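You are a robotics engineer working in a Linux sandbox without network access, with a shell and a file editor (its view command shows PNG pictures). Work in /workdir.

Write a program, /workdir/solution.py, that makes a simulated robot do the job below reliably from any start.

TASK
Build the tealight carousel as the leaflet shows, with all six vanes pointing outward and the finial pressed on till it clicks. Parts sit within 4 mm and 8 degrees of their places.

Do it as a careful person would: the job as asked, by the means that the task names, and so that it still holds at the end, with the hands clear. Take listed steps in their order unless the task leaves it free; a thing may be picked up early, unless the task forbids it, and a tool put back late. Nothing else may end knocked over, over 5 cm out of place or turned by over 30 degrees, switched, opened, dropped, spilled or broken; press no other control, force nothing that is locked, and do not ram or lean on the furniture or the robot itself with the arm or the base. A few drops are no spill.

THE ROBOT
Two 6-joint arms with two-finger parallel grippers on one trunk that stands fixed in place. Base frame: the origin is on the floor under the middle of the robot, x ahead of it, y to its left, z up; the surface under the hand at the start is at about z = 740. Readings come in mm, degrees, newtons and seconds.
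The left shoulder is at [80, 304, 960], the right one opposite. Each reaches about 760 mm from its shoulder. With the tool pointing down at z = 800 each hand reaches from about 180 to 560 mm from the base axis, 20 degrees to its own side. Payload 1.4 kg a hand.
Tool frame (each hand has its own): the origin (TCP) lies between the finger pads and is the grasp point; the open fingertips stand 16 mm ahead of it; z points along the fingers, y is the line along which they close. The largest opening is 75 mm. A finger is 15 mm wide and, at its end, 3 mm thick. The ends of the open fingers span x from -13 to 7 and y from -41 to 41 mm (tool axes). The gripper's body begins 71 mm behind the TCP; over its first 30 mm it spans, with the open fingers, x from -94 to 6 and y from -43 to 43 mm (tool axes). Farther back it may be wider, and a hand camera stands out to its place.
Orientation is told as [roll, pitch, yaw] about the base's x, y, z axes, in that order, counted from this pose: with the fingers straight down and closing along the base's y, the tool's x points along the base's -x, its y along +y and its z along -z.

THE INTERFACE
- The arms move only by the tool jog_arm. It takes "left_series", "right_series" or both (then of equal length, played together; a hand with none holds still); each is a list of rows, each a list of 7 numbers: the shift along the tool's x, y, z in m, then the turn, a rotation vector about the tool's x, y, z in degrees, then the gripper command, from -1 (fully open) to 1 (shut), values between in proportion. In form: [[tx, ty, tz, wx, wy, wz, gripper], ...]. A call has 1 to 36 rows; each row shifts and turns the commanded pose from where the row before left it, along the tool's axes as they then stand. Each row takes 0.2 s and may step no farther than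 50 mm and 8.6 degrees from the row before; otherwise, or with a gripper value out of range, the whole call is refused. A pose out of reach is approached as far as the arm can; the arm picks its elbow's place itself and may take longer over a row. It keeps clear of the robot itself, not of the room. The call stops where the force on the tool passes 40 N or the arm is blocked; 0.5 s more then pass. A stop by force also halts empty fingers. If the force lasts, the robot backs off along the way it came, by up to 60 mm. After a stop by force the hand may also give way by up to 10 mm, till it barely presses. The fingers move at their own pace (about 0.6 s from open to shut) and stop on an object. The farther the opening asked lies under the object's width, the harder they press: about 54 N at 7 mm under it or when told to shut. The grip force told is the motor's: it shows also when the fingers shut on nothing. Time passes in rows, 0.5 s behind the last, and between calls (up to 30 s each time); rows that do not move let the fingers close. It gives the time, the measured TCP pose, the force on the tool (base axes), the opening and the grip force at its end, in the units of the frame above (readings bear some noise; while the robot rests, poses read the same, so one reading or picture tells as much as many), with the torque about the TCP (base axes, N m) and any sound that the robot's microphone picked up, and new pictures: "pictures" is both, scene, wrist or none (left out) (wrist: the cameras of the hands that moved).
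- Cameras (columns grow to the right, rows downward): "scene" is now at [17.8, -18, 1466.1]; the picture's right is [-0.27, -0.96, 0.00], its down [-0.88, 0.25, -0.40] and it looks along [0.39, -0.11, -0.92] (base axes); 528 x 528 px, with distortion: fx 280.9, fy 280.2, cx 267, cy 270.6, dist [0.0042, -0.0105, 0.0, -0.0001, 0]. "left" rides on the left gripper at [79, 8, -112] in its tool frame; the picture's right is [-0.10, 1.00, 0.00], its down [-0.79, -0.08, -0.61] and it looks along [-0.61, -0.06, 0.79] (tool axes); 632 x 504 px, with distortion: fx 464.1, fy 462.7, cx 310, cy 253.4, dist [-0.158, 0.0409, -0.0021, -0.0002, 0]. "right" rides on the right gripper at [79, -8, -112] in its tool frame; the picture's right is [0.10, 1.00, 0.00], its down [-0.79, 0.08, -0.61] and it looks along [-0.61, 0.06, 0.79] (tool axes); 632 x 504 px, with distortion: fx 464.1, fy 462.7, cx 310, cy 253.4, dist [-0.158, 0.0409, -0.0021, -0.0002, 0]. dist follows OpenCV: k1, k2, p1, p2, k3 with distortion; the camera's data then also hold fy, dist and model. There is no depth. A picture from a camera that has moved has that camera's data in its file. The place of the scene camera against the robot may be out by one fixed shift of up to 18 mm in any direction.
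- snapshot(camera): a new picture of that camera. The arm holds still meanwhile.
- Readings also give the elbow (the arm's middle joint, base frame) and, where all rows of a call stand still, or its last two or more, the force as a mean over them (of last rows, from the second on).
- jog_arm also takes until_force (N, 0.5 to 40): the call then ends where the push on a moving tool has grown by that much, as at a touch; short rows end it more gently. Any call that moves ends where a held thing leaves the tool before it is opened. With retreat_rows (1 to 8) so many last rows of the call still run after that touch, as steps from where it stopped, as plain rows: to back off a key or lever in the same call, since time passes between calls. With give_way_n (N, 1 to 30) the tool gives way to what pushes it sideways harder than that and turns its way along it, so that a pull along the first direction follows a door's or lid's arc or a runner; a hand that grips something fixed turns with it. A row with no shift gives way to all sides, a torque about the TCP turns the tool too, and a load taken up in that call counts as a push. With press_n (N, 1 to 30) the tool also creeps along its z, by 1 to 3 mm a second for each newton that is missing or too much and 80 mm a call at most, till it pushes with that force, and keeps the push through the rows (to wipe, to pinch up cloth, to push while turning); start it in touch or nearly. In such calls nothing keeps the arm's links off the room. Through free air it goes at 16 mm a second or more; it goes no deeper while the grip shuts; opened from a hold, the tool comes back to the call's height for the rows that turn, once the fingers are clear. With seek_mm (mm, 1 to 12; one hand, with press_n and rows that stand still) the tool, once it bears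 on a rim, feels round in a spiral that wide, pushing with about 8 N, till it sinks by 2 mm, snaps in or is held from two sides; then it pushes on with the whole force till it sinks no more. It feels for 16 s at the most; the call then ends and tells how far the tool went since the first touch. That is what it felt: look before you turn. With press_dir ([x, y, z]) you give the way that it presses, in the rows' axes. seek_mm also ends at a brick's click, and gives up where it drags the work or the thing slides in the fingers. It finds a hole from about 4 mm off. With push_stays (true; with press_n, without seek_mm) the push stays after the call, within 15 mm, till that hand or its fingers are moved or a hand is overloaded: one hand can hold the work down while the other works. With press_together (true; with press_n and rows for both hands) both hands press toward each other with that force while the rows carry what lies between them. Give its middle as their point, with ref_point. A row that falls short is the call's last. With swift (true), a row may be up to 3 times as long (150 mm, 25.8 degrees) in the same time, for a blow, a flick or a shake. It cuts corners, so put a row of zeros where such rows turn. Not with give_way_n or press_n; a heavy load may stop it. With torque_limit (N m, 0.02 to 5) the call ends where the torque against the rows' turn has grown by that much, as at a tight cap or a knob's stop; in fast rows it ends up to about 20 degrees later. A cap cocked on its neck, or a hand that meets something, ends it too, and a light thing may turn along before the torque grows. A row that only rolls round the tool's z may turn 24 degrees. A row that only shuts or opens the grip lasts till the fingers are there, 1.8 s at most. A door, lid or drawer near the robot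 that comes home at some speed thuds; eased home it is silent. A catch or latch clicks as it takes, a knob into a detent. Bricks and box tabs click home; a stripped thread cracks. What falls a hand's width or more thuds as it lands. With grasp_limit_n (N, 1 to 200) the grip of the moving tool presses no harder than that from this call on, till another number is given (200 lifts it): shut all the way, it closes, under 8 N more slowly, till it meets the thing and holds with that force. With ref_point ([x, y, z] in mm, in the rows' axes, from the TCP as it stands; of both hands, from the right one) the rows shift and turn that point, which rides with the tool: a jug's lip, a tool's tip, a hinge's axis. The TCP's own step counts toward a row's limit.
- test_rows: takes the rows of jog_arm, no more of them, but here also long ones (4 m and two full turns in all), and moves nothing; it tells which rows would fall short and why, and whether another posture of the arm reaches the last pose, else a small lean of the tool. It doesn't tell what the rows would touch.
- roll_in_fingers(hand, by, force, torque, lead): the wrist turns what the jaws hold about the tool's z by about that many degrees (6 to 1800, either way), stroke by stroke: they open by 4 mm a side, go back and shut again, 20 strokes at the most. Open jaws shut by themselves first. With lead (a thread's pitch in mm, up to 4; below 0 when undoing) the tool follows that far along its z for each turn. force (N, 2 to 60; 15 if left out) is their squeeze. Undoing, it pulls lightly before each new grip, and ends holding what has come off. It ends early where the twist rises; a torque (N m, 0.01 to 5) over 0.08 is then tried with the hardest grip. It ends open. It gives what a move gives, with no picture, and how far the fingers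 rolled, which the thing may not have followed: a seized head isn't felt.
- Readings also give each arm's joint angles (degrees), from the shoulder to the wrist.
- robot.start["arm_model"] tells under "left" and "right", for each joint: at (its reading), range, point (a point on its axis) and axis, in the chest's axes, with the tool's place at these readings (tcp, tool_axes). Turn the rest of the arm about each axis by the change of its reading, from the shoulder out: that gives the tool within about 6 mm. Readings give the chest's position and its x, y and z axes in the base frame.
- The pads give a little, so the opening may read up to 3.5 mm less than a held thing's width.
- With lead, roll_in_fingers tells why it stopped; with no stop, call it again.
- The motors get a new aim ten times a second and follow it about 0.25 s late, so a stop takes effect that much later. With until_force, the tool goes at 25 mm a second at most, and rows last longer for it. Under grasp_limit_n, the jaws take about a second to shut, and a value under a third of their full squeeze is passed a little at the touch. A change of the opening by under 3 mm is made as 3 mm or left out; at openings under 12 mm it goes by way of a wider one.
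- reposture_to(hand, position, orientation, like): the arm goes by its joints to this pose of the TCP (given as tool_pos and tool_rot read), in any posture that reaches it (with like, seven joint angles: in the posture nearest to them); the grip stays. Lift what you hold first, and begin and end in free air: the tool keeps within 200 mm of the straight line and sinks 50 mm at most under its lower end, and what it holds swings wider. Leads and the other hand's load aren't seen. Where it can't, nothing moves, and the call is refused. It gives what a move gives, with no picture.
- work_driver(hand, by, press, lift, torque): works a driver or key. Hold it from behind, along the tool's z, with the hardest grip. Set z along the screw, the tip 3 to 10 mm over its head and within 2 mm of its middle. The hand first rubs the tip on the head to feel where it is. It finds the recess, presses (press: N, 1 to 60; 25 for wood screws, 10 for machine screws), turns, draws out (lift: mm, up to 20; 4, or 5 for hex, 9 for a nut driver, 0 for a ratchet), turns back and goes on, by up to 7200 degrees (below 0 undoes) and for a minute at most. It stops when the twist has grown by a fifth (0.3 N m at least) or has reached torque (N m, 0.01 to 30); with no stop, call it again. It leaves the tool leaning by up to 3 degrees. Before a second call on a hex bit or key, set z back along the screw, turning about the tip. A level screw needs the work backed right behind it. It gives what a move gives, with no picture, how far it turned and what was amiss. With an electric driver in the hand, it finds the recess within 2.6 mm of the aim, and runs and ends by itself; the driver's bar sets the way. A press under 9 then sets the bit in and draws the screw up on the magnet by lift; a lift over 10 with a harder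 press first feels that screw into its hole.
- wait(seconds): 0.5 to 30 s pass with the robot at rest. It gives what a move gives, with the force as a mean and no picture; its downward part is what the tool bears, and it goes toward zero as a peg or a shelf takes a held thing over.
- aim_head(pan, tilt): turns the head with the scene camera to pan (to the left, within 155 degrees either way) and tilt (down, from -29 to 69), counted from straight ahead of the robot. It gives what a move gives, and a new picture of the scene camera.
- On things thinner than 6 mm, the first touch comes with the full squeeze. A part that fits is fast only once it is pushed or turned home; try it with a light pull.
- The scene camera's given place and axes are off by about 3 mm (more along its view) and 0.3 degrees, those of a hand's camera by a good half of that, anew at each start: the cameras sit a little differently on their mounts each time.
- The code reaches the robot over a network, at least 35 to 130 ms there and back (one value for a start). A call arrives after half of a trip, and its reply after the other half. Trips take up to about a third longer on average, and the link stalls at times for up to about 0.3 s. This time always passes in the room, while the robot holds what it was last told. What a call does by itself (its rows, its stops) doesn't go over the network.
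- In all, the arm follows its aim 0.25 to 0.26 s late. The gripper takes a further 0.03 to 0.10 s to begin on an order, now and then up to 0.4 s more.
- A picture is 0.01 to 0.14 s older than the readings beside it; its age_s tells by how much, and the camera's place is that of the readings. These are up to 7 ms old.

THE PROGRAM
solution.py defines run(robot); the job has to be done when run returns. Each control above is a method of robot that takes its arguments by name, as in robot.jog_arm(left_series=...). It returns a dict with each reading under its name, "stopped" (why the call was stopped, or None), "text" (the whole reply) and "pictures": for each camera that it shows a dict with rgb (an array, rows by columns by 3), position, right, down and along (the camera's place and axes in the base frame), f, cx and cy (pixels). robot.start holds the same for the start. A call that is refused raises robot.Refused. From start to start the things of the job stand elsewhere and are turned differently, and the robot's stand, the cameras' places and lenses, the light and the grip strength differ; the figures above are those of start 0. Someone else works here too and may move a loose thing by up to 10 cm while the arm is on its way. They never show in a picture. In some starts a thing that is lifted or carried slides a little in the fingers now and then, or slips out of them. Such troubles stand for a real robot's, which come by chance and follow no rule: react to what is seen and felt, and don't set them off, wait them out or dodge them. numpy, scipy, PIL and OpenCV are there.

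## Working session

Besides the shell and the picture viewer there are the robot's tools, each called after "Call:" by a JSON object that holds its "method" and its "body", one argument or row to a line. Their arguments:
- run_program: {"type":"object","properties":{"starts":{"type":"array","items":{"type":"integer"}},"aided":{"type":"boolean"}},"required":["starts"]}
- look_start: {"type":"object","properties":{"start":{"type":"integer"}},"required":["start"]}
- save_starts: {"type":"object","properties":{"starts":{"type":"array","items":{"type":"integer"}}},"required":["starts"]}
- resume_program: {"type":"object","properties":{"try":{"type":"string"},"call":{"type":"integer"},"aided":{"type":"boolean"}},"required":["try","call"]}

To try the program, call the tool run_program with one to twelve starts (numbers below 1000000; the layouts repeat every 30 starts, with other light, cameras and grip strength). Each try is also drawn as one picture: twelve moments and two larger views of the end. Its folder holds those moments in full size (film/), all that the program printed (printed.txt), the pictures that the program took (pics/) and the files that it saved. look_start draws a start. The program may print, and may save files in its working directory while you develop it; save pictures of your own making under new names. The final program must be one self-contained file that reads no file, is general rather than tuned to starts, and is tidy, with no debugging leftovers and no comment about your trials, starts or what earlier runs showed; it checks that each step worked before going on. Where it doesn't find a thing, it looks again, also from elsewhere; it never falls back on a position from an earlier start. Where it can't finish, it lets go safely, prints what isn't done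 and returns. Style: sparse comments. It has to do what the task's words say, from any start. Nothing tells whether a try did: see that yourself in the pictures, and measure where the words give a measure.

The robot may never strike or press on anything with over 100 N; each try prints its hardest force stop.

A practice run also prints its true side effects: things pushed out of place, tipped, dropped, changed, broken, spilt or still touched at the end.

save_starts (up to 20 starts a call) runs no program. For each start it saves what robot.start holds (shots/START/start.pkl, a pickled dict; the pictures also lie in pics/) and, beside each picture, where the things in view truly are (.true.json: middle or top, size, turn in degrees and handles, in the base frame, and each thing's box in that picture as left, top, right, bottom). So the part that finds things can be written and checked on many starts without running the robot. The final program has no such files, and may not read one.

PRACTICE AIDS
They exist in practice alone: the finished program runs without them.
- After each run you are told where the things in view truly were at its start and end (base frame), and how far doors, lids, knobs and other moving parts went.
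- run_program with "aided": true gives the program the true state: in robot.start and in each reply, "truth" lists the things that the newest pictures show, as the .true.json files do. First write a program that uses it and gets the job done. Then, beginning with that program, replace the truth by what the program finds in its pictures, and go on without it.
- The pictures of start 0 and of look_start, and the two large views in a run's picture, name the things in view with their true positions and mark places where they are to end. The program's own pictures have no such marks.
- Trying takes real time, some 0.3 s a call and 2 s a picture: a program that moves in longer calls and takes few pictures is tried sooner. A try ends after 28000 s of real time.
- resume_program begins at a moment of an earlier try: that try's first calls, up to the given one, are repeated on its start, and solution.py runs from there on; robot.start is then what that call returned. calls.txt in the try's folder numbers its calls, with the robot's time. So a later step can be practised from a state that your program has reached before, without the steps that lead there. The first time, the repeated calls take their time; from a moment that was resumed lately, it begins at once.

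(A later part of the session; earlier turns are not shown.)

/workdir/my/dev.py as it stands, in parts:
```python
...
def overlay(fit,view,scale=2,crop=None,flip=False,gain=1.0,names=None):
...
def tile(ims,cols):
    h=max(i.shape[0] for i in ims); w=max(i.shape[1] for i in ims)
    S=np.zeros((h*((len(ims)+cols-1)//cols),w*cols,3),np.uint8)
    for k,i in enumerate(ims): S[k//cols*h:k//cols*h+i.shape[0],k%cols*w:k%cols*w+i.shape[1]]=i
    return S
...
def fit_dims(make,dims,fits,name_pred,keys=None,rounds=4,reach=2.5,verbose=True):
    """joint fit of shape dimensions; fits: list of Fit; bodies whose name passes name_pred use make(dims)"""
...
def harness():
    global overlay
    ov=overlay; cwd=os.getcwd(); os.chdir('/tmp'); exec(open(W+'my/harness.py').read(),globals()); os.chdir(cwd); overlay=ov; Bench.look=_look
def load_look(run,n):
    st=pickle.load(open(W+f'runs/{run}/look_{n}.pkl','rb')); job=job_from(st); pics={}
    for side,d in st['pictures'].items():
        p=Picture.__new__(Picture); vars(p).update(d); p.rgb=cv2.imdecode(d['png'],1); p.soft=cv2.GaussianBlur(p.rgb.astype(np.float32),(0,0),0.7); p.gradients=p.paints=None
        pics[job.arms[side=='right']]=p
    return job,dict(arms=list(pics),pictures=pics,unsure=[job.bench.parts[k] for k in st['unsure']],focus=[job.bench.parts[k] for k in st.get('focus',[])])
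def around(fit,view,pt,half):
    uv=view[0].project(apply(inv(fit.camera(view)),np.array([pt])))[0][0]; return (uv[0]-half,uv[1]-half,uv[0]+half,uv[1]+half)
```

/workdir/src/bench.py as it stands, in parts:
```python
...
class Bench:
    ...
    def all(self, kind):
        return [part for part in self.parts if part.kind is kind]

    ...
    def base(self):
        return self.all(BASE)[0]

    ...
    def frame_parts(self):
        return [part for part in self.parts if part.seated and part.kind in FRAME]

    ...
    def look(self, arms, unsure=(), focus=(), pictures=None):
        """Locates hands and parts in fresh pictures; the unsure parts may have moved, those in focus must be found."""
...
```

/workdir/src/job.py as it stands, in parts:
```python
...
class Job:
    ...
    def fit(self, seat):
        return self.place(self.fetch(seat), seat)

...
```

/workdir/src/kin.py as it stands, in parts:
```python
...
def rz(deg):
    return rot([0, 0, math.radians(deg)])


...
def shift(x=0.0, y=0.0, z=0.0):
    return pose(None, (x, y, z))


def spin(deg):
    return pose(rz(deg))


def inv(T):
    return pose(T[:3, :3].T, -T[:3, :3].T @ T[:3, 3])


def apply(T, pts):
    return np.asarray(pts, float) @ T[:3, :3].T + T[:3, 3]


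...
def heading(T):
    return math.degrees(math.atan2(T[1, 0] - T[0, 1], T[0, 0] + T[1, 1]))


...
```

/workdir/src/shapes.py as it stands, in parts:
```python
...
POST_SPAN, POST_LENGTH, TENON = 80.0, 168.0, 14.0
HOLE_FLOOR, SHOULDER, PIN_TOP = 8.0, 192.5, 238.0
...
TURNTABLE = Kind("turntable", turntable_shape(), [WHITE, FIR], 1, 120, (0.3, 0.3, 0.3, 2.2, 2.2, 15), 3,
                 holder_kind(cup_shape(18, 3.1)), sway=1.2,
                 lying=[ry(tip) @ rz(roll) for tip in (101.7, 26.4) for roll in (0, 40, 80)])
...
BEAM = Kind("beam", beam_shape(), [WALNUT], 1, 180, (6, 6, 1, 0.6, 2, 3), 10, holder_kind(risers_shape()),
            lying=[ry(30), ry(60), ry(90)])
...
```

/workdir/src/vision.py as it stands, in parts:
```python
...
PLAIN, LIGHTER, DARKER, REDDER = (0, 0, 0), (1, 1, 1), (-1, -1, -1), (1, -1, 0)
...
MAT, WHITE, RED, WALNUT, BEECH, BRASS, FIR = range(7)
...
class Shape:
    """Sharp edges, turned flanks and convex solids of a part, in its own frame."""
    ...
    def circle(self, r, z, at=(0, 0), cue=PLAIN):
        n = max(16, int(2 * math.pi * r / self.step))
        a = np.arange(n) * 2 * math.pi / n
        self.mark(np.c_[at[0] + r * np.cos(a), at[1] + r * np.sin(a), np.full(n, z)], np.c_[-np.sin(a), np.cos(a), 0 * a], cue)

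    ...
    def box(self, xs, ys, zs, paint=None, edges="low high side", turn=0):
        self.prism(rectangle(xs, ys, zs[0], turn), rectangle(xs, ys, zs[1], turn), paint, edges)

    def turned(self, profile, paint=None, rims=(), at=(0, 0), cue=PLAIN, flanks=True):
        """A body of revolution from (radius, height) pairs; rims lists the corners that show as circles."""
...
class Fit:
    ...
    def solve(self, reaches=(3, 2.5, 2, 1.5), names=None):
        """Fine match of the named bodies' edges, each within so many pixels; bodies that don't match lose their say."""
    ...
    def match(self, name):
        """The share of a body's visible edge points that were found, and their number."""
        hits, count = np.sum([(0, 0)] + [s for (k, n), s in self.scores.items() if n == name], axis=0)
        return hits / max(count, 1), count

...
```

```bash
cd /workdir && for r in 045_start0 045_start1; do echo == $r; awk '/STEP beam/,/STEP hub/' runs/$r/out.txt | grep -E "hover|poised|seen|TROUBLE|END|sunk|GRASP" | sed -E 's/ +/ /g' | cut -c1-120 | head -64; done
```

```text
== 045_start0
 GRASP beam right 26.81 -89.23 [239 t=610]
 hover off [ -1.07 -0.01 110.4 ] tilt [ 0.99 -0.9 ] yaw -179.7 2 
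 poised 84.0 off [ 0.2 0.42 89.67] tilt [0.54 0.13] yaw -179.8 [-0.35 -0.05 84. ] 
 seen 84.0 off [-0.88 -0.51 79.58] tilt [0.32 0.07] yaw 180.0 [-0.35 -0.05 84. ] 
 poised 38.5 off [-0.33 0.26 43.87] tilt [ 0.3 -0. ] yaw 179.8 [-0.27 -0.02 38.5 ] 
 seen 38.5 off [ 3.71 0.74 37.86] tilt [-0.77 -0.1 ] yaw 179.9 [-0.27 -0.02 38.5 ] 
 poised 38.5 off [-0.42 0.53 44.16] tilt [ 0.19 -0.07] yaw 180.0 [-0.27 -0.02 38.5 ] 
 seen 38.5 off [ 3.25 0.07 37.71] tilt [-0.7 -0.24] yaw -179.9 [-0.27 -0.02 38.5 ] 
 poised 38.5 off [-0.64 -0.42 44.4 ] tilt [ 0.1 -0.15] yaw -179.8 [-0.27 -0.02 38.5 ] 
 seen 38.5 off [ 2.71 -0.61 37.42] tilt [-0.62 -0.04] yaw 179.7 [-0.27 -0.02 38.5 ] 
 poised 38.5 off [ 0.14 0.49 45.46] tilt [0.07 0.12] yaw 179.8 [-0.27 -0.02 38.5 ] 
 seen 38.5 off [ 1.85 0.83 37.64] tilt [-0.62 -0.05] yaw -179.8 [-0.27 -0.02 38.5 ] 
 poised 38.5 off [-0.98 0.32 44.36] tilt [ 0.16 -0.24] yaw -179.8 [-0.27 -0.02 38.5 ] 
 seen 38.5 off [ 4.54 1.46 37.89] tilt [-1.44 -0. ] yaw 180.0 [-0.27 -0.02 38.5 ] 
 poised 38.5 off [-0.29 -0.3 44.56] tilt [ 0.03 -0.04] yaw 179.7 [-0.27 -0.02 38.5 ] 
 seen 38.5 off [ 2.58 0.37 37.61] tilt [-0.85 -0.08] yaw -179.7 [-0.27 -0.02 38.5 ] 
 poised 38.5 off [-0.6 0.96 44.3 ] tilt [-0.12 0.1 ] yaw -179.8 [-0.27 -0.02 38.5 ] 
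 seen 38.5 off [ 1.99 2.17 37.61] tilt [-0.75 -0.06] yaw -179.8 [-0.27 -0.02 38.5 ] 
 poised 38.5 off [-0.43 0.53 45.84] tilt [-0.09 -0.05] yaw 180.0 [-0.27 -0.02 38.5 ] 
 seen 38.5 off [ 1.93 -0.16 37.43] tilt [-0.29 0.11] yaw 179.8 [-0.27 -0.02 38.5 ] 
 poised 38.5 off [-0.35 -0.4 43.84] tilt [-0.06 0.22] yaw -179.8 [-0.27 -0.02 38.5 ] 
 seen 38.5 off [ 3.86 0.59 37.75] tilt [-0.79 0.03] yaw 180.0 [-0.27 -0.02 38.5 ] 
 poised 38.5 off [-0.15 -0.73 44.84] tilt [-0.12 -0.13] yaw 179.8 [-0.27 -0.02 38.5 ] 
 seen 38.5 off [ 0.52 0.26 37.31] tilt [-0.34 0.04] yaw -179.7 [-0.27 -0.02 38.5 ] 
 poised 38.5 off [-0.67 -0.33 44.28] tilt [0.13 0.17] yaw -179.7 [-0.27 -0.02 38.5 ] 
 seen 38.5 off [ 2.1 -0.12 37.63] tilt [-0.3 -0.02] yaw 179.9 [-0.27 -0.02 38.5 ] 
 poised 38.5 off [-0.79 0.69 43.79] tilt [-0.15 0.05] yaw 180.0 [-0.27 -0.02 38.5 ] 
 seen 38.5 off [ 1.91 2.2 37.59] tilt [-0.45 -0.13] yaw -179.7 [-0.27 -0.02 38.5 ] 
 TROUBLE the beam doesn't go in [343 t=839]
 hover off [ -1.54 2.35 113.9 ] tilt [-0.74 -0.13] yaw -179.7 2 
 poised 84.0 off [ 0.21 0.64 90.63] tilt [-0.13 0.15] yaw 180.0 [-0.33 0.31 84. ] 
 seen 84.0 off [-0.43 0.16 81.31] tilt [-0.09 0.21] yaw -179.9 [-0.33 0.31 84. ] 
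 poised 38.5 off [ 0.32 -0.15 46.85] tilt [ 0.08 -0.01] yaw 179.9 [-0.24 0.29 38.5 ] 
 seen 38.5 off [ 1.17 0.11 37.26] tilt [-0.14 0.05] yaw 180.0 [-0.24 0.29 38.5 ] 
 poised 38.5 off [-0.19 1.07 47.55] tilt [-0.2 -0.05] yaw -179.8 [-0.24 0.29 38.5 ] 
 seen 38.5 off [ 2.5 0.45 37.74] tilt [-0.55 -0.02] yaw 180.0 [-0.24 0.29 38.5 ] 
 poised 38.5 off [-0.51 0.98 44.28] tilt [-0.04 0.04] yaw -179.9 [-0.24 0.29 38.5 ] 
 seen 38.5 off [ 1.32 0.43 37.36] tilt [-0.45 0.04] yaw -180.0 [-0.24 0.29 38.5 ] 
 poised 38.5 off [-0.89 0.08 44.02] tilt [-0.03 0.02] yaw -179.8 [-0.24 0.29 38.5 ] 
 seen 38.5 off [ 1.73 0.73 37.76] tilt [-0.4 -0.24] yaw 179.8 [-0.24 0.29 38.5 ] 
 poised 38.5 off [-0.99 0.8 45.42] tilt [ 0.18 -0.1 ] yaw 179.9 [-0.24 0.29 38.5 ] 
 seen 38.5 off [ 4.09 -0.2 37.66] tilt [-1.11 0.01] yaw 180.0 [-0.24 0.29 38.5 ] 
 poised 38.5 off [-0.7 -0.17 44.16] tilt [-0.01 0.25] yaw -180.0 [-0.24 0.29 38.5 ] 
 seen 38.5 off [ 0.96 -0.61 37.53] tilt [-0.14 -0.09] yaw 179.9 [-0.24 0.29 38.5 ] 
 poised 38.5 off [-1.14 0.26 44.49] tilt [-0.04 0.15] yaw -179.8 [-0.24 0.29 38.5 ] 
 seen 38.5 off [ 1.6 1.57 37.56] tilt [-0.62 0.05] yaw 179.9 [-0.24 0.29 38.5 ] 
 poised 38.5 off [-1.33 0.16 45.09] tilt [-0.01 -0.14] yaw -179.7 [-0.24 0.29 38.5 ] 
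 seen 38.5 off [ 2.37 -0.35 37.35] tilt [-0.74 0.19] yaw 179.8 [-0.24 0.29 38.5 ] 
 poised 38.5 off [-0.28 -0.36 44.34] tilt [0.09 0.14] yaw 179.8 [-0.24 0.29 38.5 ] 
 seen 38.5 off [ 4.3 1.67 37.65] tilt [-1.03 0.01] yaw -179.9 [-0.24 0.29 38.5 ] 
 poised 38.5 off [-0.76 0.35 44.65] tilt [0.08 0.18] yaw -179.8 [-0.24 0.29 38.5 ] 
 seen 38.5 off [ 4.08 1.52 37.61] tilt [-1.33 -0.24] yaw 179.8 [-0.24 0.29 38.5 ] 
 poised 38.5 off [-0.88 0.87 45.07] tilt [-0.04 -0.14] yaw 179.9 [-0.24 0.29 38.5 ] 
 seen 38.5 off [ 3.23 0.19 37.69] tilt [-0.69 -0.08] yaw -179.9 [-0.24 0.29 38.5 ] 
 poised 38.5 off [-0.84 0.35 43.67] tilt [0.09 0.39] yaw -179.7 [-0.24 0.29 38.5 ] 
 seen 38.5 off [ 2.39 2.36 37.8 ] tilt [-0.46 -0.2 ] yaw 179.8 [-0.24 0.29 38.5 ] 
 TROUBLE the beam doesn't go in [445 t=1066]
 hover off [ -1.3 2.15 116. ] tilt [-1.06 -0.08] yaw 179.9 2 
 poised 84.0 off [ 0.44 -1.01 90.73] tilt [-0.26 -0.19] yaw 180.0 [-0.37 0.49 84. ] 
 seen 84.0 off [ 0.35 0.61 79.51] tilt [ 0.03 -0.1 ] yaw 179.8 [-0.37 0.49 84. ] 
 poised 38.5 off [-0.27 0.55 44.19] tilt [0.02 0.04] yaw -179.9 [-0.27 0.44 38.5 ] 
 seen 38.5 off [ 1.08 0.19 37.4 ] tilt [-0.33 -0.15] yaw -179.9 [-0.27 0.44 38.5 ] 
 poised 38.5 off [-1.21 0.87 44.27] tilt [0.14 0.15] yaw -179.9 [-0.27 0.44 38.5 ] 
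 seen 38.5 off [ 1.33 0.04 37.3 ] tilt [-0.31 0.13] yaw 179.9 [-0.27 0.44 38.5 ] 
== 045_start1
 GRASP beam right 20.0 -91.44 [235 t=588]
 hover off [ -1.61 -1.31 110.77] tilt [-1.03 0.34] yaw 0.5 2 
 poised 84.0 off [-0.89 -2.67 89.54] tilt [-0.79 0.14] yaw -0.3 [ 1.03 -2.46 84. ] 
 seen 84.0 off [ 1.49 -2.23 80.78] tilt [-0.33 -0.22] yaw -0.1 [ 1.03 -2.46 84. ] 
 poised 38.5 off [ 0.49 0.03 45.77] tilt [-0.25 -0.07] yaw -0.1 [ 0.77 -2.04 38.5 ] 
 seen 38.5 off [-1.69 -2.38 37.86] tilt [0.36 0.23] yaw -0.5 [ 0.77 -2.04 38.5 ] 
 poised 38.5 off [ 0.26 -1.08 46.84] tilt [0.13 0.19] yaw -0.1 [ 0.77 -2.04 38.5 ] 
 seen 38.5 off [-3.19 -1.18 37.89] tilt [0.71 0.11] yaw 0.1 [ 0.77 -2.04 38.5 ] 
 poised 38.5 off [ 2.05 -1.64 41.92] tilt [ 0.06 -0.06] yaw 0.1 [ 0.77 -2.04 38.5 ] 
 seen 38.5 off [-2.82 -1.93 37.94] tilt [0.72 0.15] yaw -0.5 [ 0.77 -2.04 38.5 ] 
 poised 38.5 off [ 1.76 -2.13 44.76] tilt [0.28 0.19] yaw 0.1 [ 0.77 -2.04 38.5 ] 
 seen 38.5 off [-2.24 -1.45 37.84] tilt [ 0.63 -0.15] yaw 0.2 [ 0.77 -2.04 38.5 ] 
 poised 38.5 off [ 1.32 -1.71 43.62] tilt [0.17 0.06] yaw 0.3 [ 0.77 -2.04 38.5 ] 
 seen 38.5 off [-0.54 -2.7 37.91] tilt [0.61 0.21] yaw -0.2 [ 0.77 -2.04 38.5 ] 
 poised 38.5 off [ 1. -2.13 44.22] tilt [0.08 0.03] yaw 0.3 [ 0.77 -2.04 38.5 ] 
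 seen 38.5 off [ 0.32 -2.87 37.78] tilt [0.5 0.12] yaw 0.2 [ 0.77 -2.04 38.5 ] 
 poised 38.5 off [ 0.8 -2.15 45.22] tilt [0.07 0.03] yaw 0.1 [ 0.77 -2.04 38.5 ] 
 seen 38.5 off [-5.34 -1.82 38.06] tilt [0.96 0.43] yaw -0.0 [ 0.77 -2.04 38.5 ] 
 poised 38.5 off [ 1.29 -1.65 43.96] tilt [ 0.22 -0.05] yaw 0.1 [ 0.77 -2.04 38.5 ] 
 seen 38.5 off [-1.4 -2.5 37.89] tilt [0.38 0.12] yaw -0.3 [ 0.77 -2.04 38.5 ] 
 poised 38.5 off [ 1.36 -2.84 44.14] tilt [0.21 0.05] yaw -0.2 [ 0.77 -2.04 38.5 ] 
 seen 38.5 off [ 0.1 -2.42 37.83] tilt [0.26 0.04] yaw 0.1 [ 0.77 -2.04 38.5 ] 
 poised 38.5 off [ 1.36 -1.58 44.49] tilt [0.02 0.41] yaw 0.2 [ 0.77 -2.04 38.5 ] 
 seen 38.5 off [-5.02 -2.42 38.05] tilt [1.08 0.25] yaw -0.0 [ 0.77 -2.04 38.5 ] 
 poised 38.5 off [ 1.01 -1.57 44.95] tilt [ 0.22 -0.22] yaw -0.1 [ 0.77 -2.04 38.5 ] 
 seen 38.5 off [-4.71 -3.06 38.1 ] tilt [1.03 0.25] yaw -0.3 [ 0.77 -2.04 38.5 ] 
 poised 38.5 off [ 0.97 -1.54 42.63] tilt [-0.06 0.31] yaw 0.1 [ 0.77 -2.04 38.5 ] 
 seen 38.5 off [-0.85 -1.62 37.82] tilt [0.77 0.16] yaw 0.4 [ 0.77 -2.04 38.5 ] 
 TROUBLE the beam doesn't go in [356 t=892]
 hover off [ 2.08 -1.07 116.46] tilt [1.3 0.29] yaw 0.5 2 
 poised 84.0 off [ 0.06 -0.92 90.92] tilt [0.54 0.17] yaw 0.0 [ 0.66 -1.49 84. ] 
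 seen 84.0 off [ 2.21 -1.19 80.11] tilt [ 0.06 -0.27] yaw 0.2 [ 0.66 -1.49 84. ] 
 poised 38.5 off [ 0.13 0.02 43.96] tilt [-0.48 -0.07] yaw -0.3 [ 0.49 -1.27 38.5 ] 
 seen 38.5 off [-4.77 -1.46 37.81] tilt [ 1.11 -0.09] yaw 0.2 [ 0.49 -1.27 38.5 ] 
 poised 38.5 off [ 0.78 0.15 43.64] tilt [-0.21 -0. ] yaw 0.2 [ 0.49 -1.27 38.5 ] 
 seen 38.5 off [-2.76 -0.64 37.71] tilt [1.07 0.03] yaw -0.3 [ 0.49 -1.27 38.5 ] 
 poised 38.5 off [ 0.25 -0.68 44.24] tilt [ 0.34 -0.12] yaw -0.4 [ 0.49 -1.27 38.5 ] 
 seen 38.5 off [-2.77 -2.12 37.68] tilt [0.72 0.03] yaw 0.2 [ 0.49 -1.27 38.5 ] 
 poised 38.5 off [ 1.02 -0. 44.55] tilt [-0.04 0.26] yaw -0.1 [ 0.49 -1.27 38.5 ] 
 seen 38.5 off [ 0.29 0.06 35.52] tilt [ 0.17 -0.04] yaw 0.2 [ 0.49 -1.27 38.5 ] 
 poised 14.0 off [ 0.06 0.24 19.95] tilt [-0.32 0.15] yaw -0.0 [-0.03 0.09 14. ] 
 seen 14.0 off [-4.32 -0.97 13.3 ] tilt [1.18 0.04] yaw 0.0 [-0.03 0.09 14. ] 
 poised 14.0 off [-0.14 -0.52 19.53] tilt [-0.01 0.07] yaw -0.4 [-0.06 0.02 14. ] 
 seen 14.0 off [ 0.13 -0.33 11.62] tilt [0.33 0.22] yaw 0.3 [-0.06 0.02 14. ] 
 sunk off [-0.73 -0.28 1.76] tilt [0.19 0.37] yaw 0.3 
 sunk off [-3.37 -0.25 0.26] tilt [0.95 0.33] yaw 0.2 
 END off [-0.5 -0.01 -0.28] tilt [-2.33 0.33] yaw 0.0 (np.float64(0.8585858585858586), np.int64(396)) beam [ 465. -201.]
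```

```bash
cd /workdir && cat > my/t4.py <<'E'
exec(open('/workdir/my/dev.py').read()); harness()
import re
for run in sys.argv[2:]:
    last=None; n=0; print('==',run)
    for l in open(f'/workdir/runs/{run}/out.txt'):
        m=re.match(r'\s+look (\d+)',l)
        if m: last=int(m[1])
        m=re.match(r'\s+(poised|seen) 38.5',l)
        if not m: continue
        n+=1
        if n>int(sys.argv[1]): break
        job,k=load_look(run,last); b=job.bench; fit=b.look(**k); beam=b.all(BEAM)[0]; rod=b.all(TURNTABLE)[0]; B=inv(b.base.pose)
        tip=apply(B@rod.pose,(0,0,SHOULDER)); o=apply(B@beam.pose,(0,0,0))
        print(last,m[1],'beam',o[:2].round(2),'rod',tip[:2].round(2),'rel',(o-tip).round(2),'r %.2f'%np.linalg.norm((o-tip)[:2]),end='\n' if m[1]=='seen' else '  ||  ',flush=True)
E
(python3 my/t4.py 36 045_start0 045_start3 > /tmp/a.txt 2>&1 &
python3 my/t4.py 32 045_start1 045_start57 045_start65 > /tmp/b.txt 2>&1; wait); cat /tmp/a.txt /tmp/b.txt | sed -E 's/ +/ /g'
```

```text
== 045_start0
271 poised beam [-0.29 0.11] rod [-0.56 0.71] rel [ 0.26 -0.61 5.55] r 0.66 || 274 seen beam [3.66 0.83] rod [3.37 1.09] rel [ 0.29 -0.26 -0.48] r 0.39
277 poised beam [-0.45 0.58] rod [-0.42 0.65] rel [-0.03 -0.07 5.93] r 0.08 || 280 seen beam [3.23 0.11] rod [2.95 0.96] rel [ 0.29 -0.84 -0.57] r 0.89
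283 poised beam [-0.65 -0.42] rod [-0.42 0.75] rel [-0.23 -1.17 6.17] r 1.20 || 286 seen beam [ 2.7 -0.51] rod [2.96 1.04] rel [-0.26 -1.54 -0.91] r 1.56
289 poised beam [0.16 0.47] rod [-0.57 0.87] rel [ 0.73 -0.4 7.18] r 0.84 || 292 seen beam [1.86 0.9 ] rod [1.36 1.09] rel [ 0.5 -0.2 -0.68] r 0.54
295 poised beam [-1.03 0.54] rod [ 0.02 -0.02] rel [-1.06 0.55 6.18] r 1.20 || 298 seen beam [4.54 1.57] rod [4.83 1.14] rel [-0.29 0.43 -0.41] r 0.52
301 poised beam [-0.3 -0.2] rod [-0.5 0.8] rel [ 0.2 -1. 6.33] r 1.02 || 304 seen beam [2.54 0.56] rod [2.93 0.12] rel [-0.39 0.43 -0.72] r 0.58
308 poised beam [-0.61 0.98] rod [0.01 0.4 ] rel [-0.62 0.58 6.05] r 0.85 || 311 seen beam [1.96 2.31] rod [2.57 1.19] rel [-0.6 1.12 -0.72] r 1.27
315 poised beam [-0.51 0.74] rod [ 0.4 -0.55] rel [-0.91 1.3 7.63] r 1.58 || 318 seen beam [ 1.91 -0.06] rod [1.48 0.08] rel [ 0.42 -0.14 -0.61] r 0.45
322 poised beam [-0.35 -0.24] rod [ 0.13 -0.01] rel [-0.48 -0.23 5.57] r 0.54 || 325 seen beam [3.85 0.68] rod [2.92 0.94] rel [ 0.92 -0.26 -0.59] r 0.96
328 poised beam [-0.11 -0.61] rod [ 0.13 -0.14] rel [-0.24 -0.47 6.64] r 0.53 || 331 seen beam [0.52 0.47] rod [ 2.03 -0. ] rel [-1.51 0.47 -1.01] r 1.58
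334 poised beam [-0.75 -0.14] rod [ 0.23 -0.25] rel [-0.99 0.11 5.96] r 0.99 || 337 seen beam [1.95 0.1 ] rod [1.77 0.23] rel [ 0.18 -0.12 -1.01] r 0.22
340 poised beam [-0.8 0.87] rod [0.01 0.2 ] rel [-0.81 0.67 5.78] r 1.05 || 343 seen beam [1.95 2.24] rod [2.59 1.1 ] rel [-0.64 1.14 -0.74] r 1.31
367 poised beam [ 0.38 -0.22] rod [ 0.16 -0.01] rel [ 0.22 -0.21 8.59] r 0.31 || 370 seen beam [1.1 0.29] rod [ 0.24 -0.04] rel [ 0.86 0.33 -1.02] r 0.92
375 poised beam [-0.24 1.13] rod [-0. -0.02] rel [-0.23 1.15 9.33] r 1.18 || 378 seen beam [2.51 0.42] rod [1.92 1.09] rel [ 0.58 -0.67 -0.55] r 0.89
382 poised beam [-0.33 0.97] rod [-0.43 1.1 ] rel [ 0.1 -0.13 6.18] r 0.17 || 385 seen beam [1.25 0.79] rod [2.08 0.13] rel [-0.82 0.66 -0.84] r 1.06
389 poised beam [-1.08 0.35] rod [ 0.27 -0.07] rel [-1.35 0.41 5.71] r 1.41 || 392 seen beam [1.7 0.87] rod [1.78 1.1 ] rel [-0.08 -0.23 -0.48] r 0.24
395 poised beam [-1.05 1.12] rod [ 0.28 -0.26] rel [-1.34 1.38 7.26] r 1.92 || 398 seen beam [3.88 0.21] rod [4.31 0.28] rel [-0.42 -0.06 -0.87] r 0.43
403 poised beam [-0.75 0.09] rod [0.02 0.29] rel [-0.77 -0.2 6.02] r 0.80 || 406 seen beam [ 0.95 -0.48] rod [-0.36 0.86] rel [ 1.31 -1.34 -0.74] r 1.87
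== 045_start3
282 poised beam [0.47 1.05] rod [0.16 0.41] rel [0.31 0.64 7.3 ] r 0.71 || 285 seen beam [2.16 1.55] rod [4.13 0.76] rel [-1.97 0.79 -0.07] r 2.12
288 poised beam [-0.78 1.05] rod [0.32 0.36] rel [-1.09 0.69 7.32] r 1.29 || 291 seen beam [-0.35 0.72] rod [0.26 0.26] rel [-0.61 0.46 -3.17] r 0.77
== 045_start1
269 poised beam [ 0.49 -0.02] rod [ 0.64 -1.56] rel [-0.15 1.55 7.56] r 1.55 || 272 seen beam [-1.91 -2.06] rod [-1.56 -2.66] rel [-0.35 0.59 -0.47] r 0.69
277 poised beam [ 0.4 -1.23] rod [ 0.59 -1.46] rel [-0.19 0.23 8.67] r 0.30 || 280 seen beam [-2.62 -1.99] rod [-3.84 -1.01] rel [ 1.22 -0.98 -0.18] r 1.57
285 poised beam [ 2.07 -1.67] rod [ 1.33 -1.42] rel [ 0.74 -0.24 3.74] r 0.78 || 288 seen beam [-2.62 -2.11] rod [-2.82 -1.79] rel [ 0.2 -0.32 -0.28] r 0.38
292 poised beam [ 1.97 -2.5 ] rod [-0.48 -0.22] rel [ 2.45 -2.28 6.84] r 3.35 || 295 seen beam [-2.28 -1.4 ] rod [-2.09 -2.04] rel [-0.19 0.64 -0.42] r 0.67
299 poised beam [ 1.41 -1.83] rod [ 0.46 -1.24] rel [ 0.95 -0.59 5.42] r 1.12 || 302 seen beam [-0.56 -2.7 ] rod [-1.02 -2.36] rel [ 0.47 -0.34 -0.34] r 0.58
307 poised beam [ 1. -2.13] rod [ 0.51 -1.77] rel [ 0.5 -0.36 6.02] r 0.61 || 310 seen beam [ 0.54 -3.12] rod [-1.55 -1.12] rel [ 2.09 -2. -0.53] r 2.89
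313 poised beam [ 0.78 -2.08] rod [ 0.32 -1.26] rel [ 0.46 -0.82 6.98] r 0.94 || 316 seen beam [-5.39 -1.72] rod [-3.59 -2.26] rel [-1.8 0.55 -0.25] r 1.88
321 poised beam [ 1.66 -2.01] rod [-0.24 -0.32] rel [ 1.9 -1.69 5.98] r 2.54 || 324 seen beam [-1.4 -2.5] rod [-0.39 -2.28] rel [-1.01 -0.22 -0.36] r 1.03
329 poised beam [ 1.18 -2.69] rod [ 0.82 -2.63] rel [ 0.37 -0.06 5.9 ] r 0.37 || 332 seen beam [ 0.25 -2.51] rod [-0.66 -1.65] rel [ 0.91 -0.87 -0.37] r 1.26
337 poised beam [ 1.22 -1.46] rod [ 0.99 -1.84] rel [0.23 0.38 6.26] r 0.44 || 340 seen beam [-4.99 -2.5 ] rod [-4.88 -2.09] rel [-0.11 -0.41 -0.19] r 0.43
345 poised beam [ 1.01 -1.49] rod [ 0.97 -1.95] rel [0.03 0.46 6.72] r 0.46 || 348 seen beam [-4.76 -2.99] rod [-4.07 -3.37] rel [-0.69 0.38 -0.2 ] r 0.79
353 poised beam [ 0.97 -1.54] rod [ 1.07 -1.96] rel [-0.1 0.42 4.38] r 0.44 || 356 seen beam [-0.91 -1.55] rod [-0.55 -2.31] rel [-0.36 0.76 -0.45] r 0.84
379 poised beam [0.04 0.28] rod [ 0.67 -1.4 ] rel [-0.63 1.68 5.76] r 1.79 || 382 seen beam [-4.85 -1.22] rod [-4.02 -1.59] rel [-0.84 0.37 -0.43] r 0.91
385 poised beam [0.78 0.19] rod [ 0.06 -0.63] rel [0.72 0.82 5.52] r 1.09 || 388 seen beam [-2.79 -0.53] rod [-3.03 -1.45] rel [ 0.24 0.92 -0.53] r 0.95
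391 poised beam [ 0.16 -0.51] rod [ 0.52 -1.19] rel [-0.36 0.68 6.13] r 0.77 || 394 seen beam [-2.79 -2.07] rod [-3.82 -0.76] rel [ 1.04 -1.31 -0.48] r 1.67
397 poised beam [ 1.06 -0.19] rod [-0.58 -0.05] rel [ 1.65 -0.14 6.6 ] r 1.66 || 400 seen beam [0.29 0.11] rod [-0.64 0.19] rel [ 0.92 -0.08 -2.53] r 0.93
== 045_start57
270 poised beam [-0.16 2.05] rod [-0.18 0.76] rel [0.03 1.29 5.77] r 1.29 || 273 seen beam [-1.98 1.39] rod [-0.73 0.69] rel [-1.25 0.7 -5.18] r 1.44
== 045_start65
289 poised beam [ 0.28 -1.11] rod [-0.04 -2.85] rel [0.32 1.74 6.14] r 1.77 || 292 seen beam [-6.03 -2.84] rod [-7.13 -1.66] rel [ 1.1 -1.18 0.42] r 1.61
297 poised beam [ 0.26 -0.74] rod [0.09 0.14] rel [ 0.17 -0.88 5.91] r 0.90 || 300 seen beam [-3.05 -1.89] rod [-3.65 -0.47] rel [ 0.6 -1.42 0.21] r 1.55
303 poised beam [ 0. -0.68] rod [-0.02 0.21] rel [ 0.03 -0.89 5.56] r 0.89 || 306 seen beam [-0.97 -1.57] rod [-1.44 -0.23] rel [ 0.47 -1.34 0.16] r 1.42
311 poised beam [ 0.75 -0.84] rod [-0.07 0.25] rel [ 0.82 -1.09 7.05] r 1.36 || 314 seen beam [-3.71 -2.98] rod [-4.87 -1.4 ] rel [ 1.16 -1.59 0.33] r 1.97
317 poised beam [ 1.27 -0.87] rod [-0.04 0.19] rel [ 1.31 -1.06 6.58] r 1.69 || 320 seen beam [-1.06 -0.4 ] rod [-0.34 0.15] rel [-0.72 -0.55 -2.44] r 0.90
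```

```bash
cd /workdir && cat > my/t5.py <<'E'
exec(open('/workdir/my/dev.py').read()); harness()
ims=[]
for rn in sys.argv[1:]:
    run,n=rn.split(':'); job,k=load_look(run,int(n)); b=job.bench; fit=b.look(**k); beam=b.all(BEAM)[0]; rod=b.all(TURNTABLE)[0]
    print([fit.scores.get((i,rod)) for i in range(2)],[fit.scores.get((i,beam)) for i in range(2)])
    for v in fit.views:
        h=130 if v is fit.views[0] else 66
        ims+=[overlay(fit,v,200/h,around(fit,v,apply(fit.poses[rod],(0,0,205)),h),flip=True,gain=1.2)]
cv2.imwrite(W+'my/a.png',tile(ims,4))
E
python3 my/t5.py 045_start1:285 045_start1:292 045_start0:289 045_start0:295 045_start65:289 045_start65:297
```

```text
[(227, 267), (356, 402)] [(181, 199), (122, 165)]
[(228, 262), (357, 406)] [(176, 199), (120, 168)]
[(145, 173), (270, 299)] [(179, 191), (120, 139)]
[(148, 183), (279, 300)] [(178, 190), (127, 138)]
[(109, 149), (297, 349)] [(137, 181), (123, 160)]
[(110, 144), (317, 351)] [(148, 183), (120, 167)]
```

View /workdir/my/a.png

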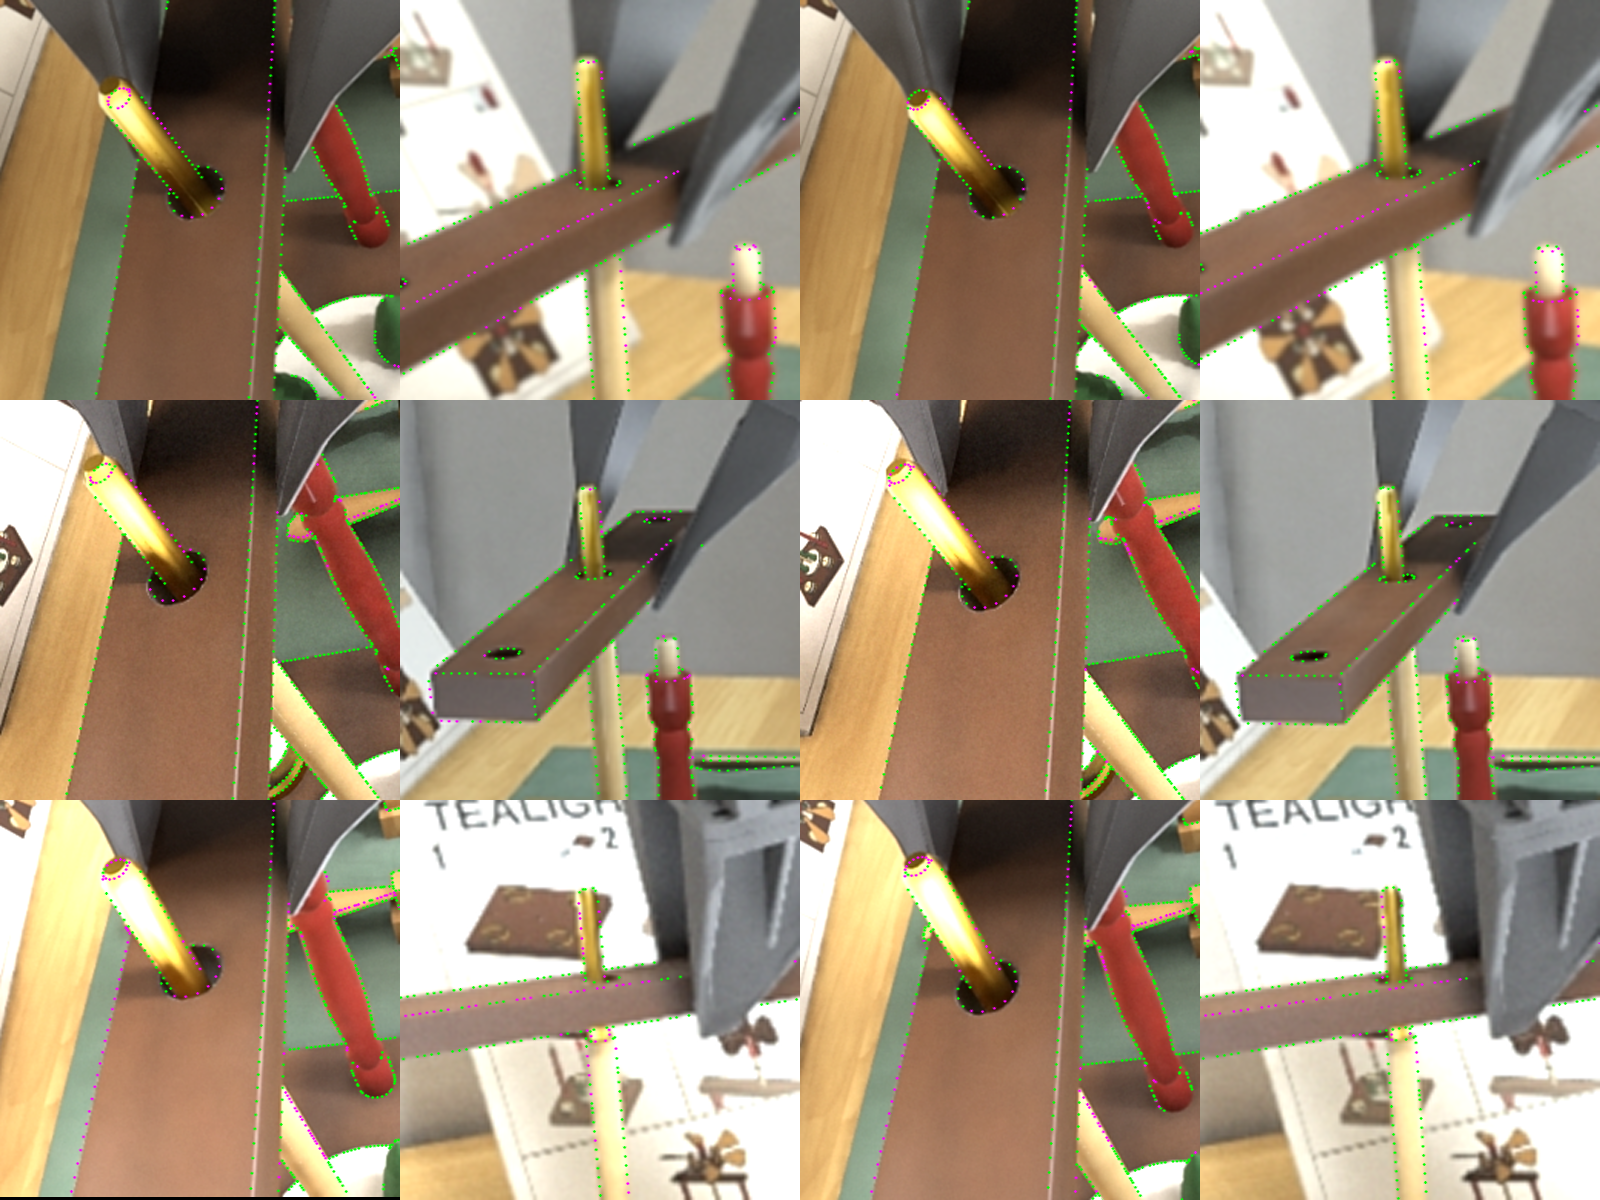

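```bash
cd /workdir && sed -n 1,19p src/vision.py; cat > my/t6.py <<'E'
exec(open('/workdir/my/dev.py').read()); harness()
import re
def gate_looks(run):
    last=None; out=[]
    for l in open(f'/workdir/runs/{run}/out.txt'):
        m=re.match(r'\s+look (\d+)',l)
        if m: last=int(m[1])
        m=re.match(r'\s+(poised|seen) (84.0|38.5|45.5|14.0) off \[(.*?)\]',l)
        if m: out.append((m[1],float(m[2]),last,np.array(m[3].split(),float)))
    return out
RUNS='045_start0 045_start1 045_start110 045_start23 045_start3 045_start57 045_start65 045_start2 043_start28 043_start57 043_start65 043_start69 043_start72 043_start73 043_start79 043_start83 043_start88 043_start94'.split()
def rodshape(D,cue=PLAIN):
    s = Shape()
    s.turned([(2, 0), (3, 1.5), (3, 21.8)])
    s.turned([(D['disc'], D['z0']), (D['disc'], D['z1'])], WHITE, (0, 1))
    s.turned([(D['rod'], 27), (D['rod'], D['sh'])], BEECH, (1,))
    s.turned([(D['pin'], D['sh']), (D['pin'], D['top'] - 2), (D['tip'], D['top'])], BRASS, (2,),cue=cue)
    for k in range(3):
        at = (rz(120 * k) @ [30, 0, 0])[:2]
        s.turned([(11.7, 33.7), (6.3, 47)], FIR, (0,), at)
        s.turned([(9.6, 47), (4, 62)], FIR, at=at)
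        s.turned([(6.3, 62), (0.2, 78.4)], FIR, at=at)
    return s
def beamshape(D):
    s = Shape(2.0)
    s.box((-D['w'], D['w']), (-D['l'], D['l']), (0, D['h']), WALNUT)
    s.circle(D['c'], D['h'], cue=DARKER)
    for y in (-POST_SPAN, POST_SPAN):
        s.circle(D['e'], D['h'], (0, y), DARKER)
    return s
if __name__=='__main__':
    fits=[]
    for run in RUNS:
        L=gate_looks(run)
        for g in (38.5,45.5):
            c=[x for x in L if x[0]=='poised' and x[1]==g][:1]
            for _,_,n,_ in c:
                job,k=load_look(run,n); k['unsure']=job.bench.frame_parts(); fits.append(job.bench.look(**k))
    D=dict(disc=46,z0=21.8,z1=27,rod=4.5,sh=192.5,pin=3.0,top=239,tip=1.85)
    B=dict(w=13,l=96,h=12,c=5.4,e=4.3)
    for _ in range(2):
        D=fit_dims(rodshape,D,fits,lambda n:getattr(n,'kind',None) is TURNTABLE,rounds=2,reach=2.5)
        B=fit_dims(beamshape,B,fits,lambda n:getattr(n,'kind',None) is BEAM,rounds=2,reach=2.5)
    ims=[]
    for f in fits[:12]:
        rod=[n for n in f.shapes if n.kind is TURNTABLE][0]; f.shapes[rod]=rodshape(D); f.solve((2,1.5))
        ims+=[overlay(f,f.views[0],200/90,around(f,f.views[0],apply(f.poses[rod],(0,0,222)),90),flip=True,gain=1.0)]
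    cv2.imwrite(W+'my/a.png',tile(ims,4))
E
python3 my/t6.py
```

```text
# Cues: how the colour changes towards the inside of an outline.
PLAIN, LIGHTER, DARKER, REDDER = (0, 0, 0), (1, 1, 1), (-1, -1, -1), (1, -1, 0)
# Paints: log red/green, log blue/green and log green against the mat, as mean and width.
MAT, WHITE, RED, WALNUT, BEECH, BRASS, FIR = range(7)
PAINTS = [((0, 0, -0.05), (0.04, 0.045, 0.4)), ((0.13, 0.07, 0.52), (0.06, 0.12, 0.22)),
          ((0.92, -0.05, -0.75), (0.17, 0.12, 0.45)), ((0.42, -0.11, -0.65), (0.08, 0.07, 0.4)),
          ((0.37, -0.26, 0.02), (0.07, 0.09, 0.27)), ((0.48, -0.8, -0.5), (0.14, 0.25, 0.6)),
          ((-0.19, -0.28, -0.4), (0.07, 0.07, 0.3))]


class Shape:
    """Sharp edges, turned flanks and convex solids of a part, in its own frame."""

    def __init__(self, step=1.5):
        self.step = step
        self.marks = np.zeros((0, 9))
        self.flanks = np.zeros((0, 8))
        self.balls = np.zeros((0, 4))
        self.solids, self.corners, self.paints = [], [], []
disc=46.09(0.02) z0=21.68(0.06) z1=26.70(0.05) rod=4.51(0.01) sh=192.32(0.10) pin=2.96(0.01) top=239.21(0.10) tip=1.76(0.03)
w=12.85(0.01) l=95.71(0.05) h=11.75(0.03) c=5.40(0.03) e=4.37(0.03)
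disc=46.08(0.02) z0=21.68(0.06) z1=26.69(0.05) rod=4.51(0.01) sh=192.19(0.09) pin=2.96(0.01) top=239.18(0.10) tip=1.71(0.02)
w=12.83(0.01) l=95.68(0.05) h=11.71(0.03) c=5.41(0.03) e=4.38(0.03)
```

View /workdir/my/a.png

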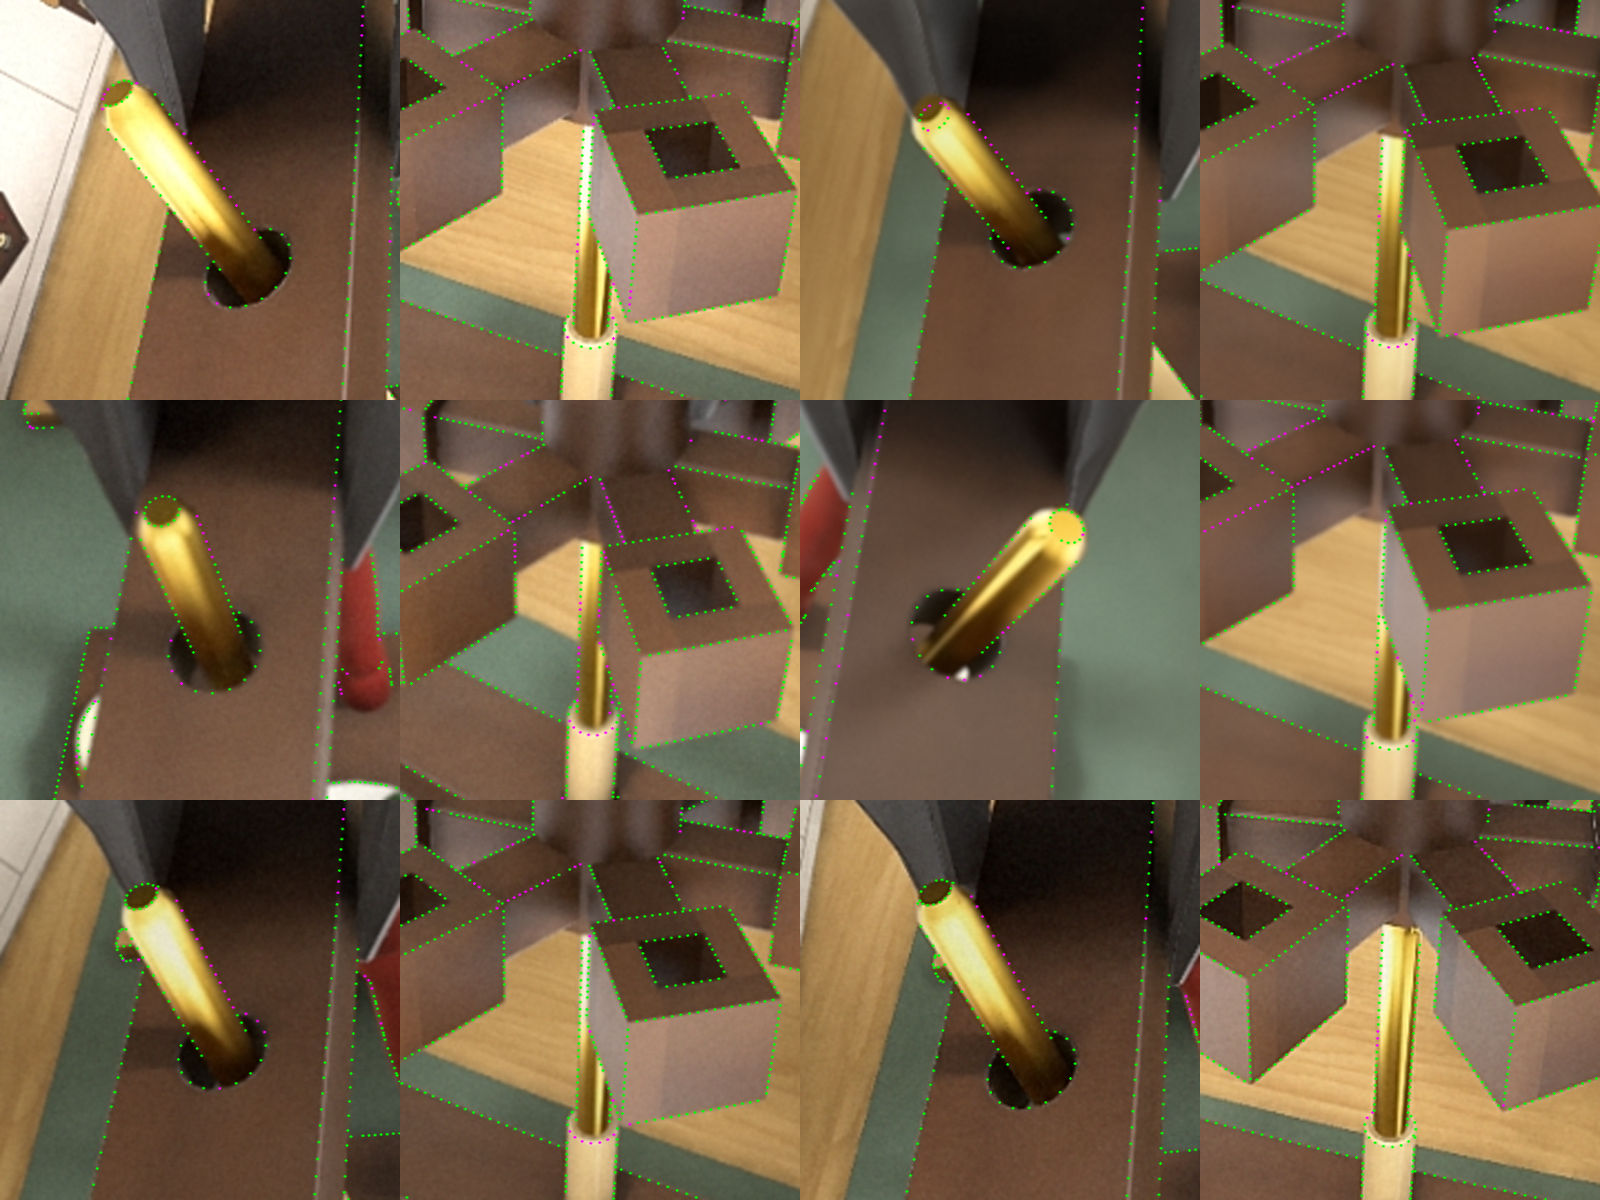

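```bash
cd /workdir && cat > my/t7.py <<'E'
exec(open('/workdir/my/t6.py').read().split("if __name__")[0])
var=sys.argv[1]
D=dict(disc=46.1,z0=21.7,z1=26.7,rod=4.5,sh=192.2,pin=2.96,top=239.2,tip=1.72); B=dict(w=12.83,l=95.7,h=11.7,c=5.4,e=4.38)
if var!='A':
    TURNTABLE.shape=rodshape(D,(0.5,0.5,-1) if var=='C' else PLAIN); BEAM.shape=beamshape(B)
free=[]; fail=[]; ok=[]
for run in RUNS:
    L=[x for x in gate_looks(run) if x[1]==38.5][:8]
    for what,g,n,off in L:
        job,k=load_look(run,n); b=job.bench; k['unsure']=b.frame_parts(); rod=b.all(TURNTABLE)[0]
        if what=='poised': rod.local=rod.rest=shift(*rod.home)@spin(heading(rod.local))
        fit=b.look(**k); beam=b.all(BEAM)[0]; Bi=inv(b.base.pose)
        tip=apply(Bi@rod.pose,(0,0,192.5)); o=apply(Bi@beam.pose,(0,0,0)); rel=o-tip
        if what=='poised':
            if np.linalg.norm(o[:2])<1.8: free.append(tip[:2])
        else: (fail if rel[2]>-1.5 else ok).append((run,n,*rel))
pickle.dump((free,fail,ok),open(f'/tmp/v{var}.pkl','wb'))
free=np.array(free); f=np.array([x[2:] for x in fail]); o=np.array([x[2:] for x in ok])
print(var,'free',len(free),free.mean(0),free.std(0),'fail r pct',np.percentile(np.hypot(f[:,0],f[:,1]),[5,15,30,50,80]),'ok r',np.percentile(np.hypot(o[:,0],o[:,1]),[20,50,80,95]), 'ok mean',o.mean(0),'fail z',f[:,2].mean(),f[:,2].std())
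E
(python3 my/t7.py B > /tmp/a.txt 2>&1 & python3 my/t7.py C > /tmp/b.txt 2>&1; wait); cat /tmp/a.txt /tmp/b.txt
```

```text
B free 22 [ 0.13 -0.3 ] [0.22 0.79] fail r pct [0.6  0.91 1.05 1.42 1.81] ok r [0.39 0.58 0.92 1.14] ok mean [-0.31  0.16 -3.01] fail z 0.2045133141468464 0.4680042352289477
C free 22 [ 0.17 -0.34] [0.22 0.79] fail r pct [0.67 0.93 1.06 1.33 1.81] ok r [0.39 0.67 0.93 1.12] ok mean [-0.19 -0.03 -3.  ] fail z 0.21999997888444905 0.45711567650964596
```

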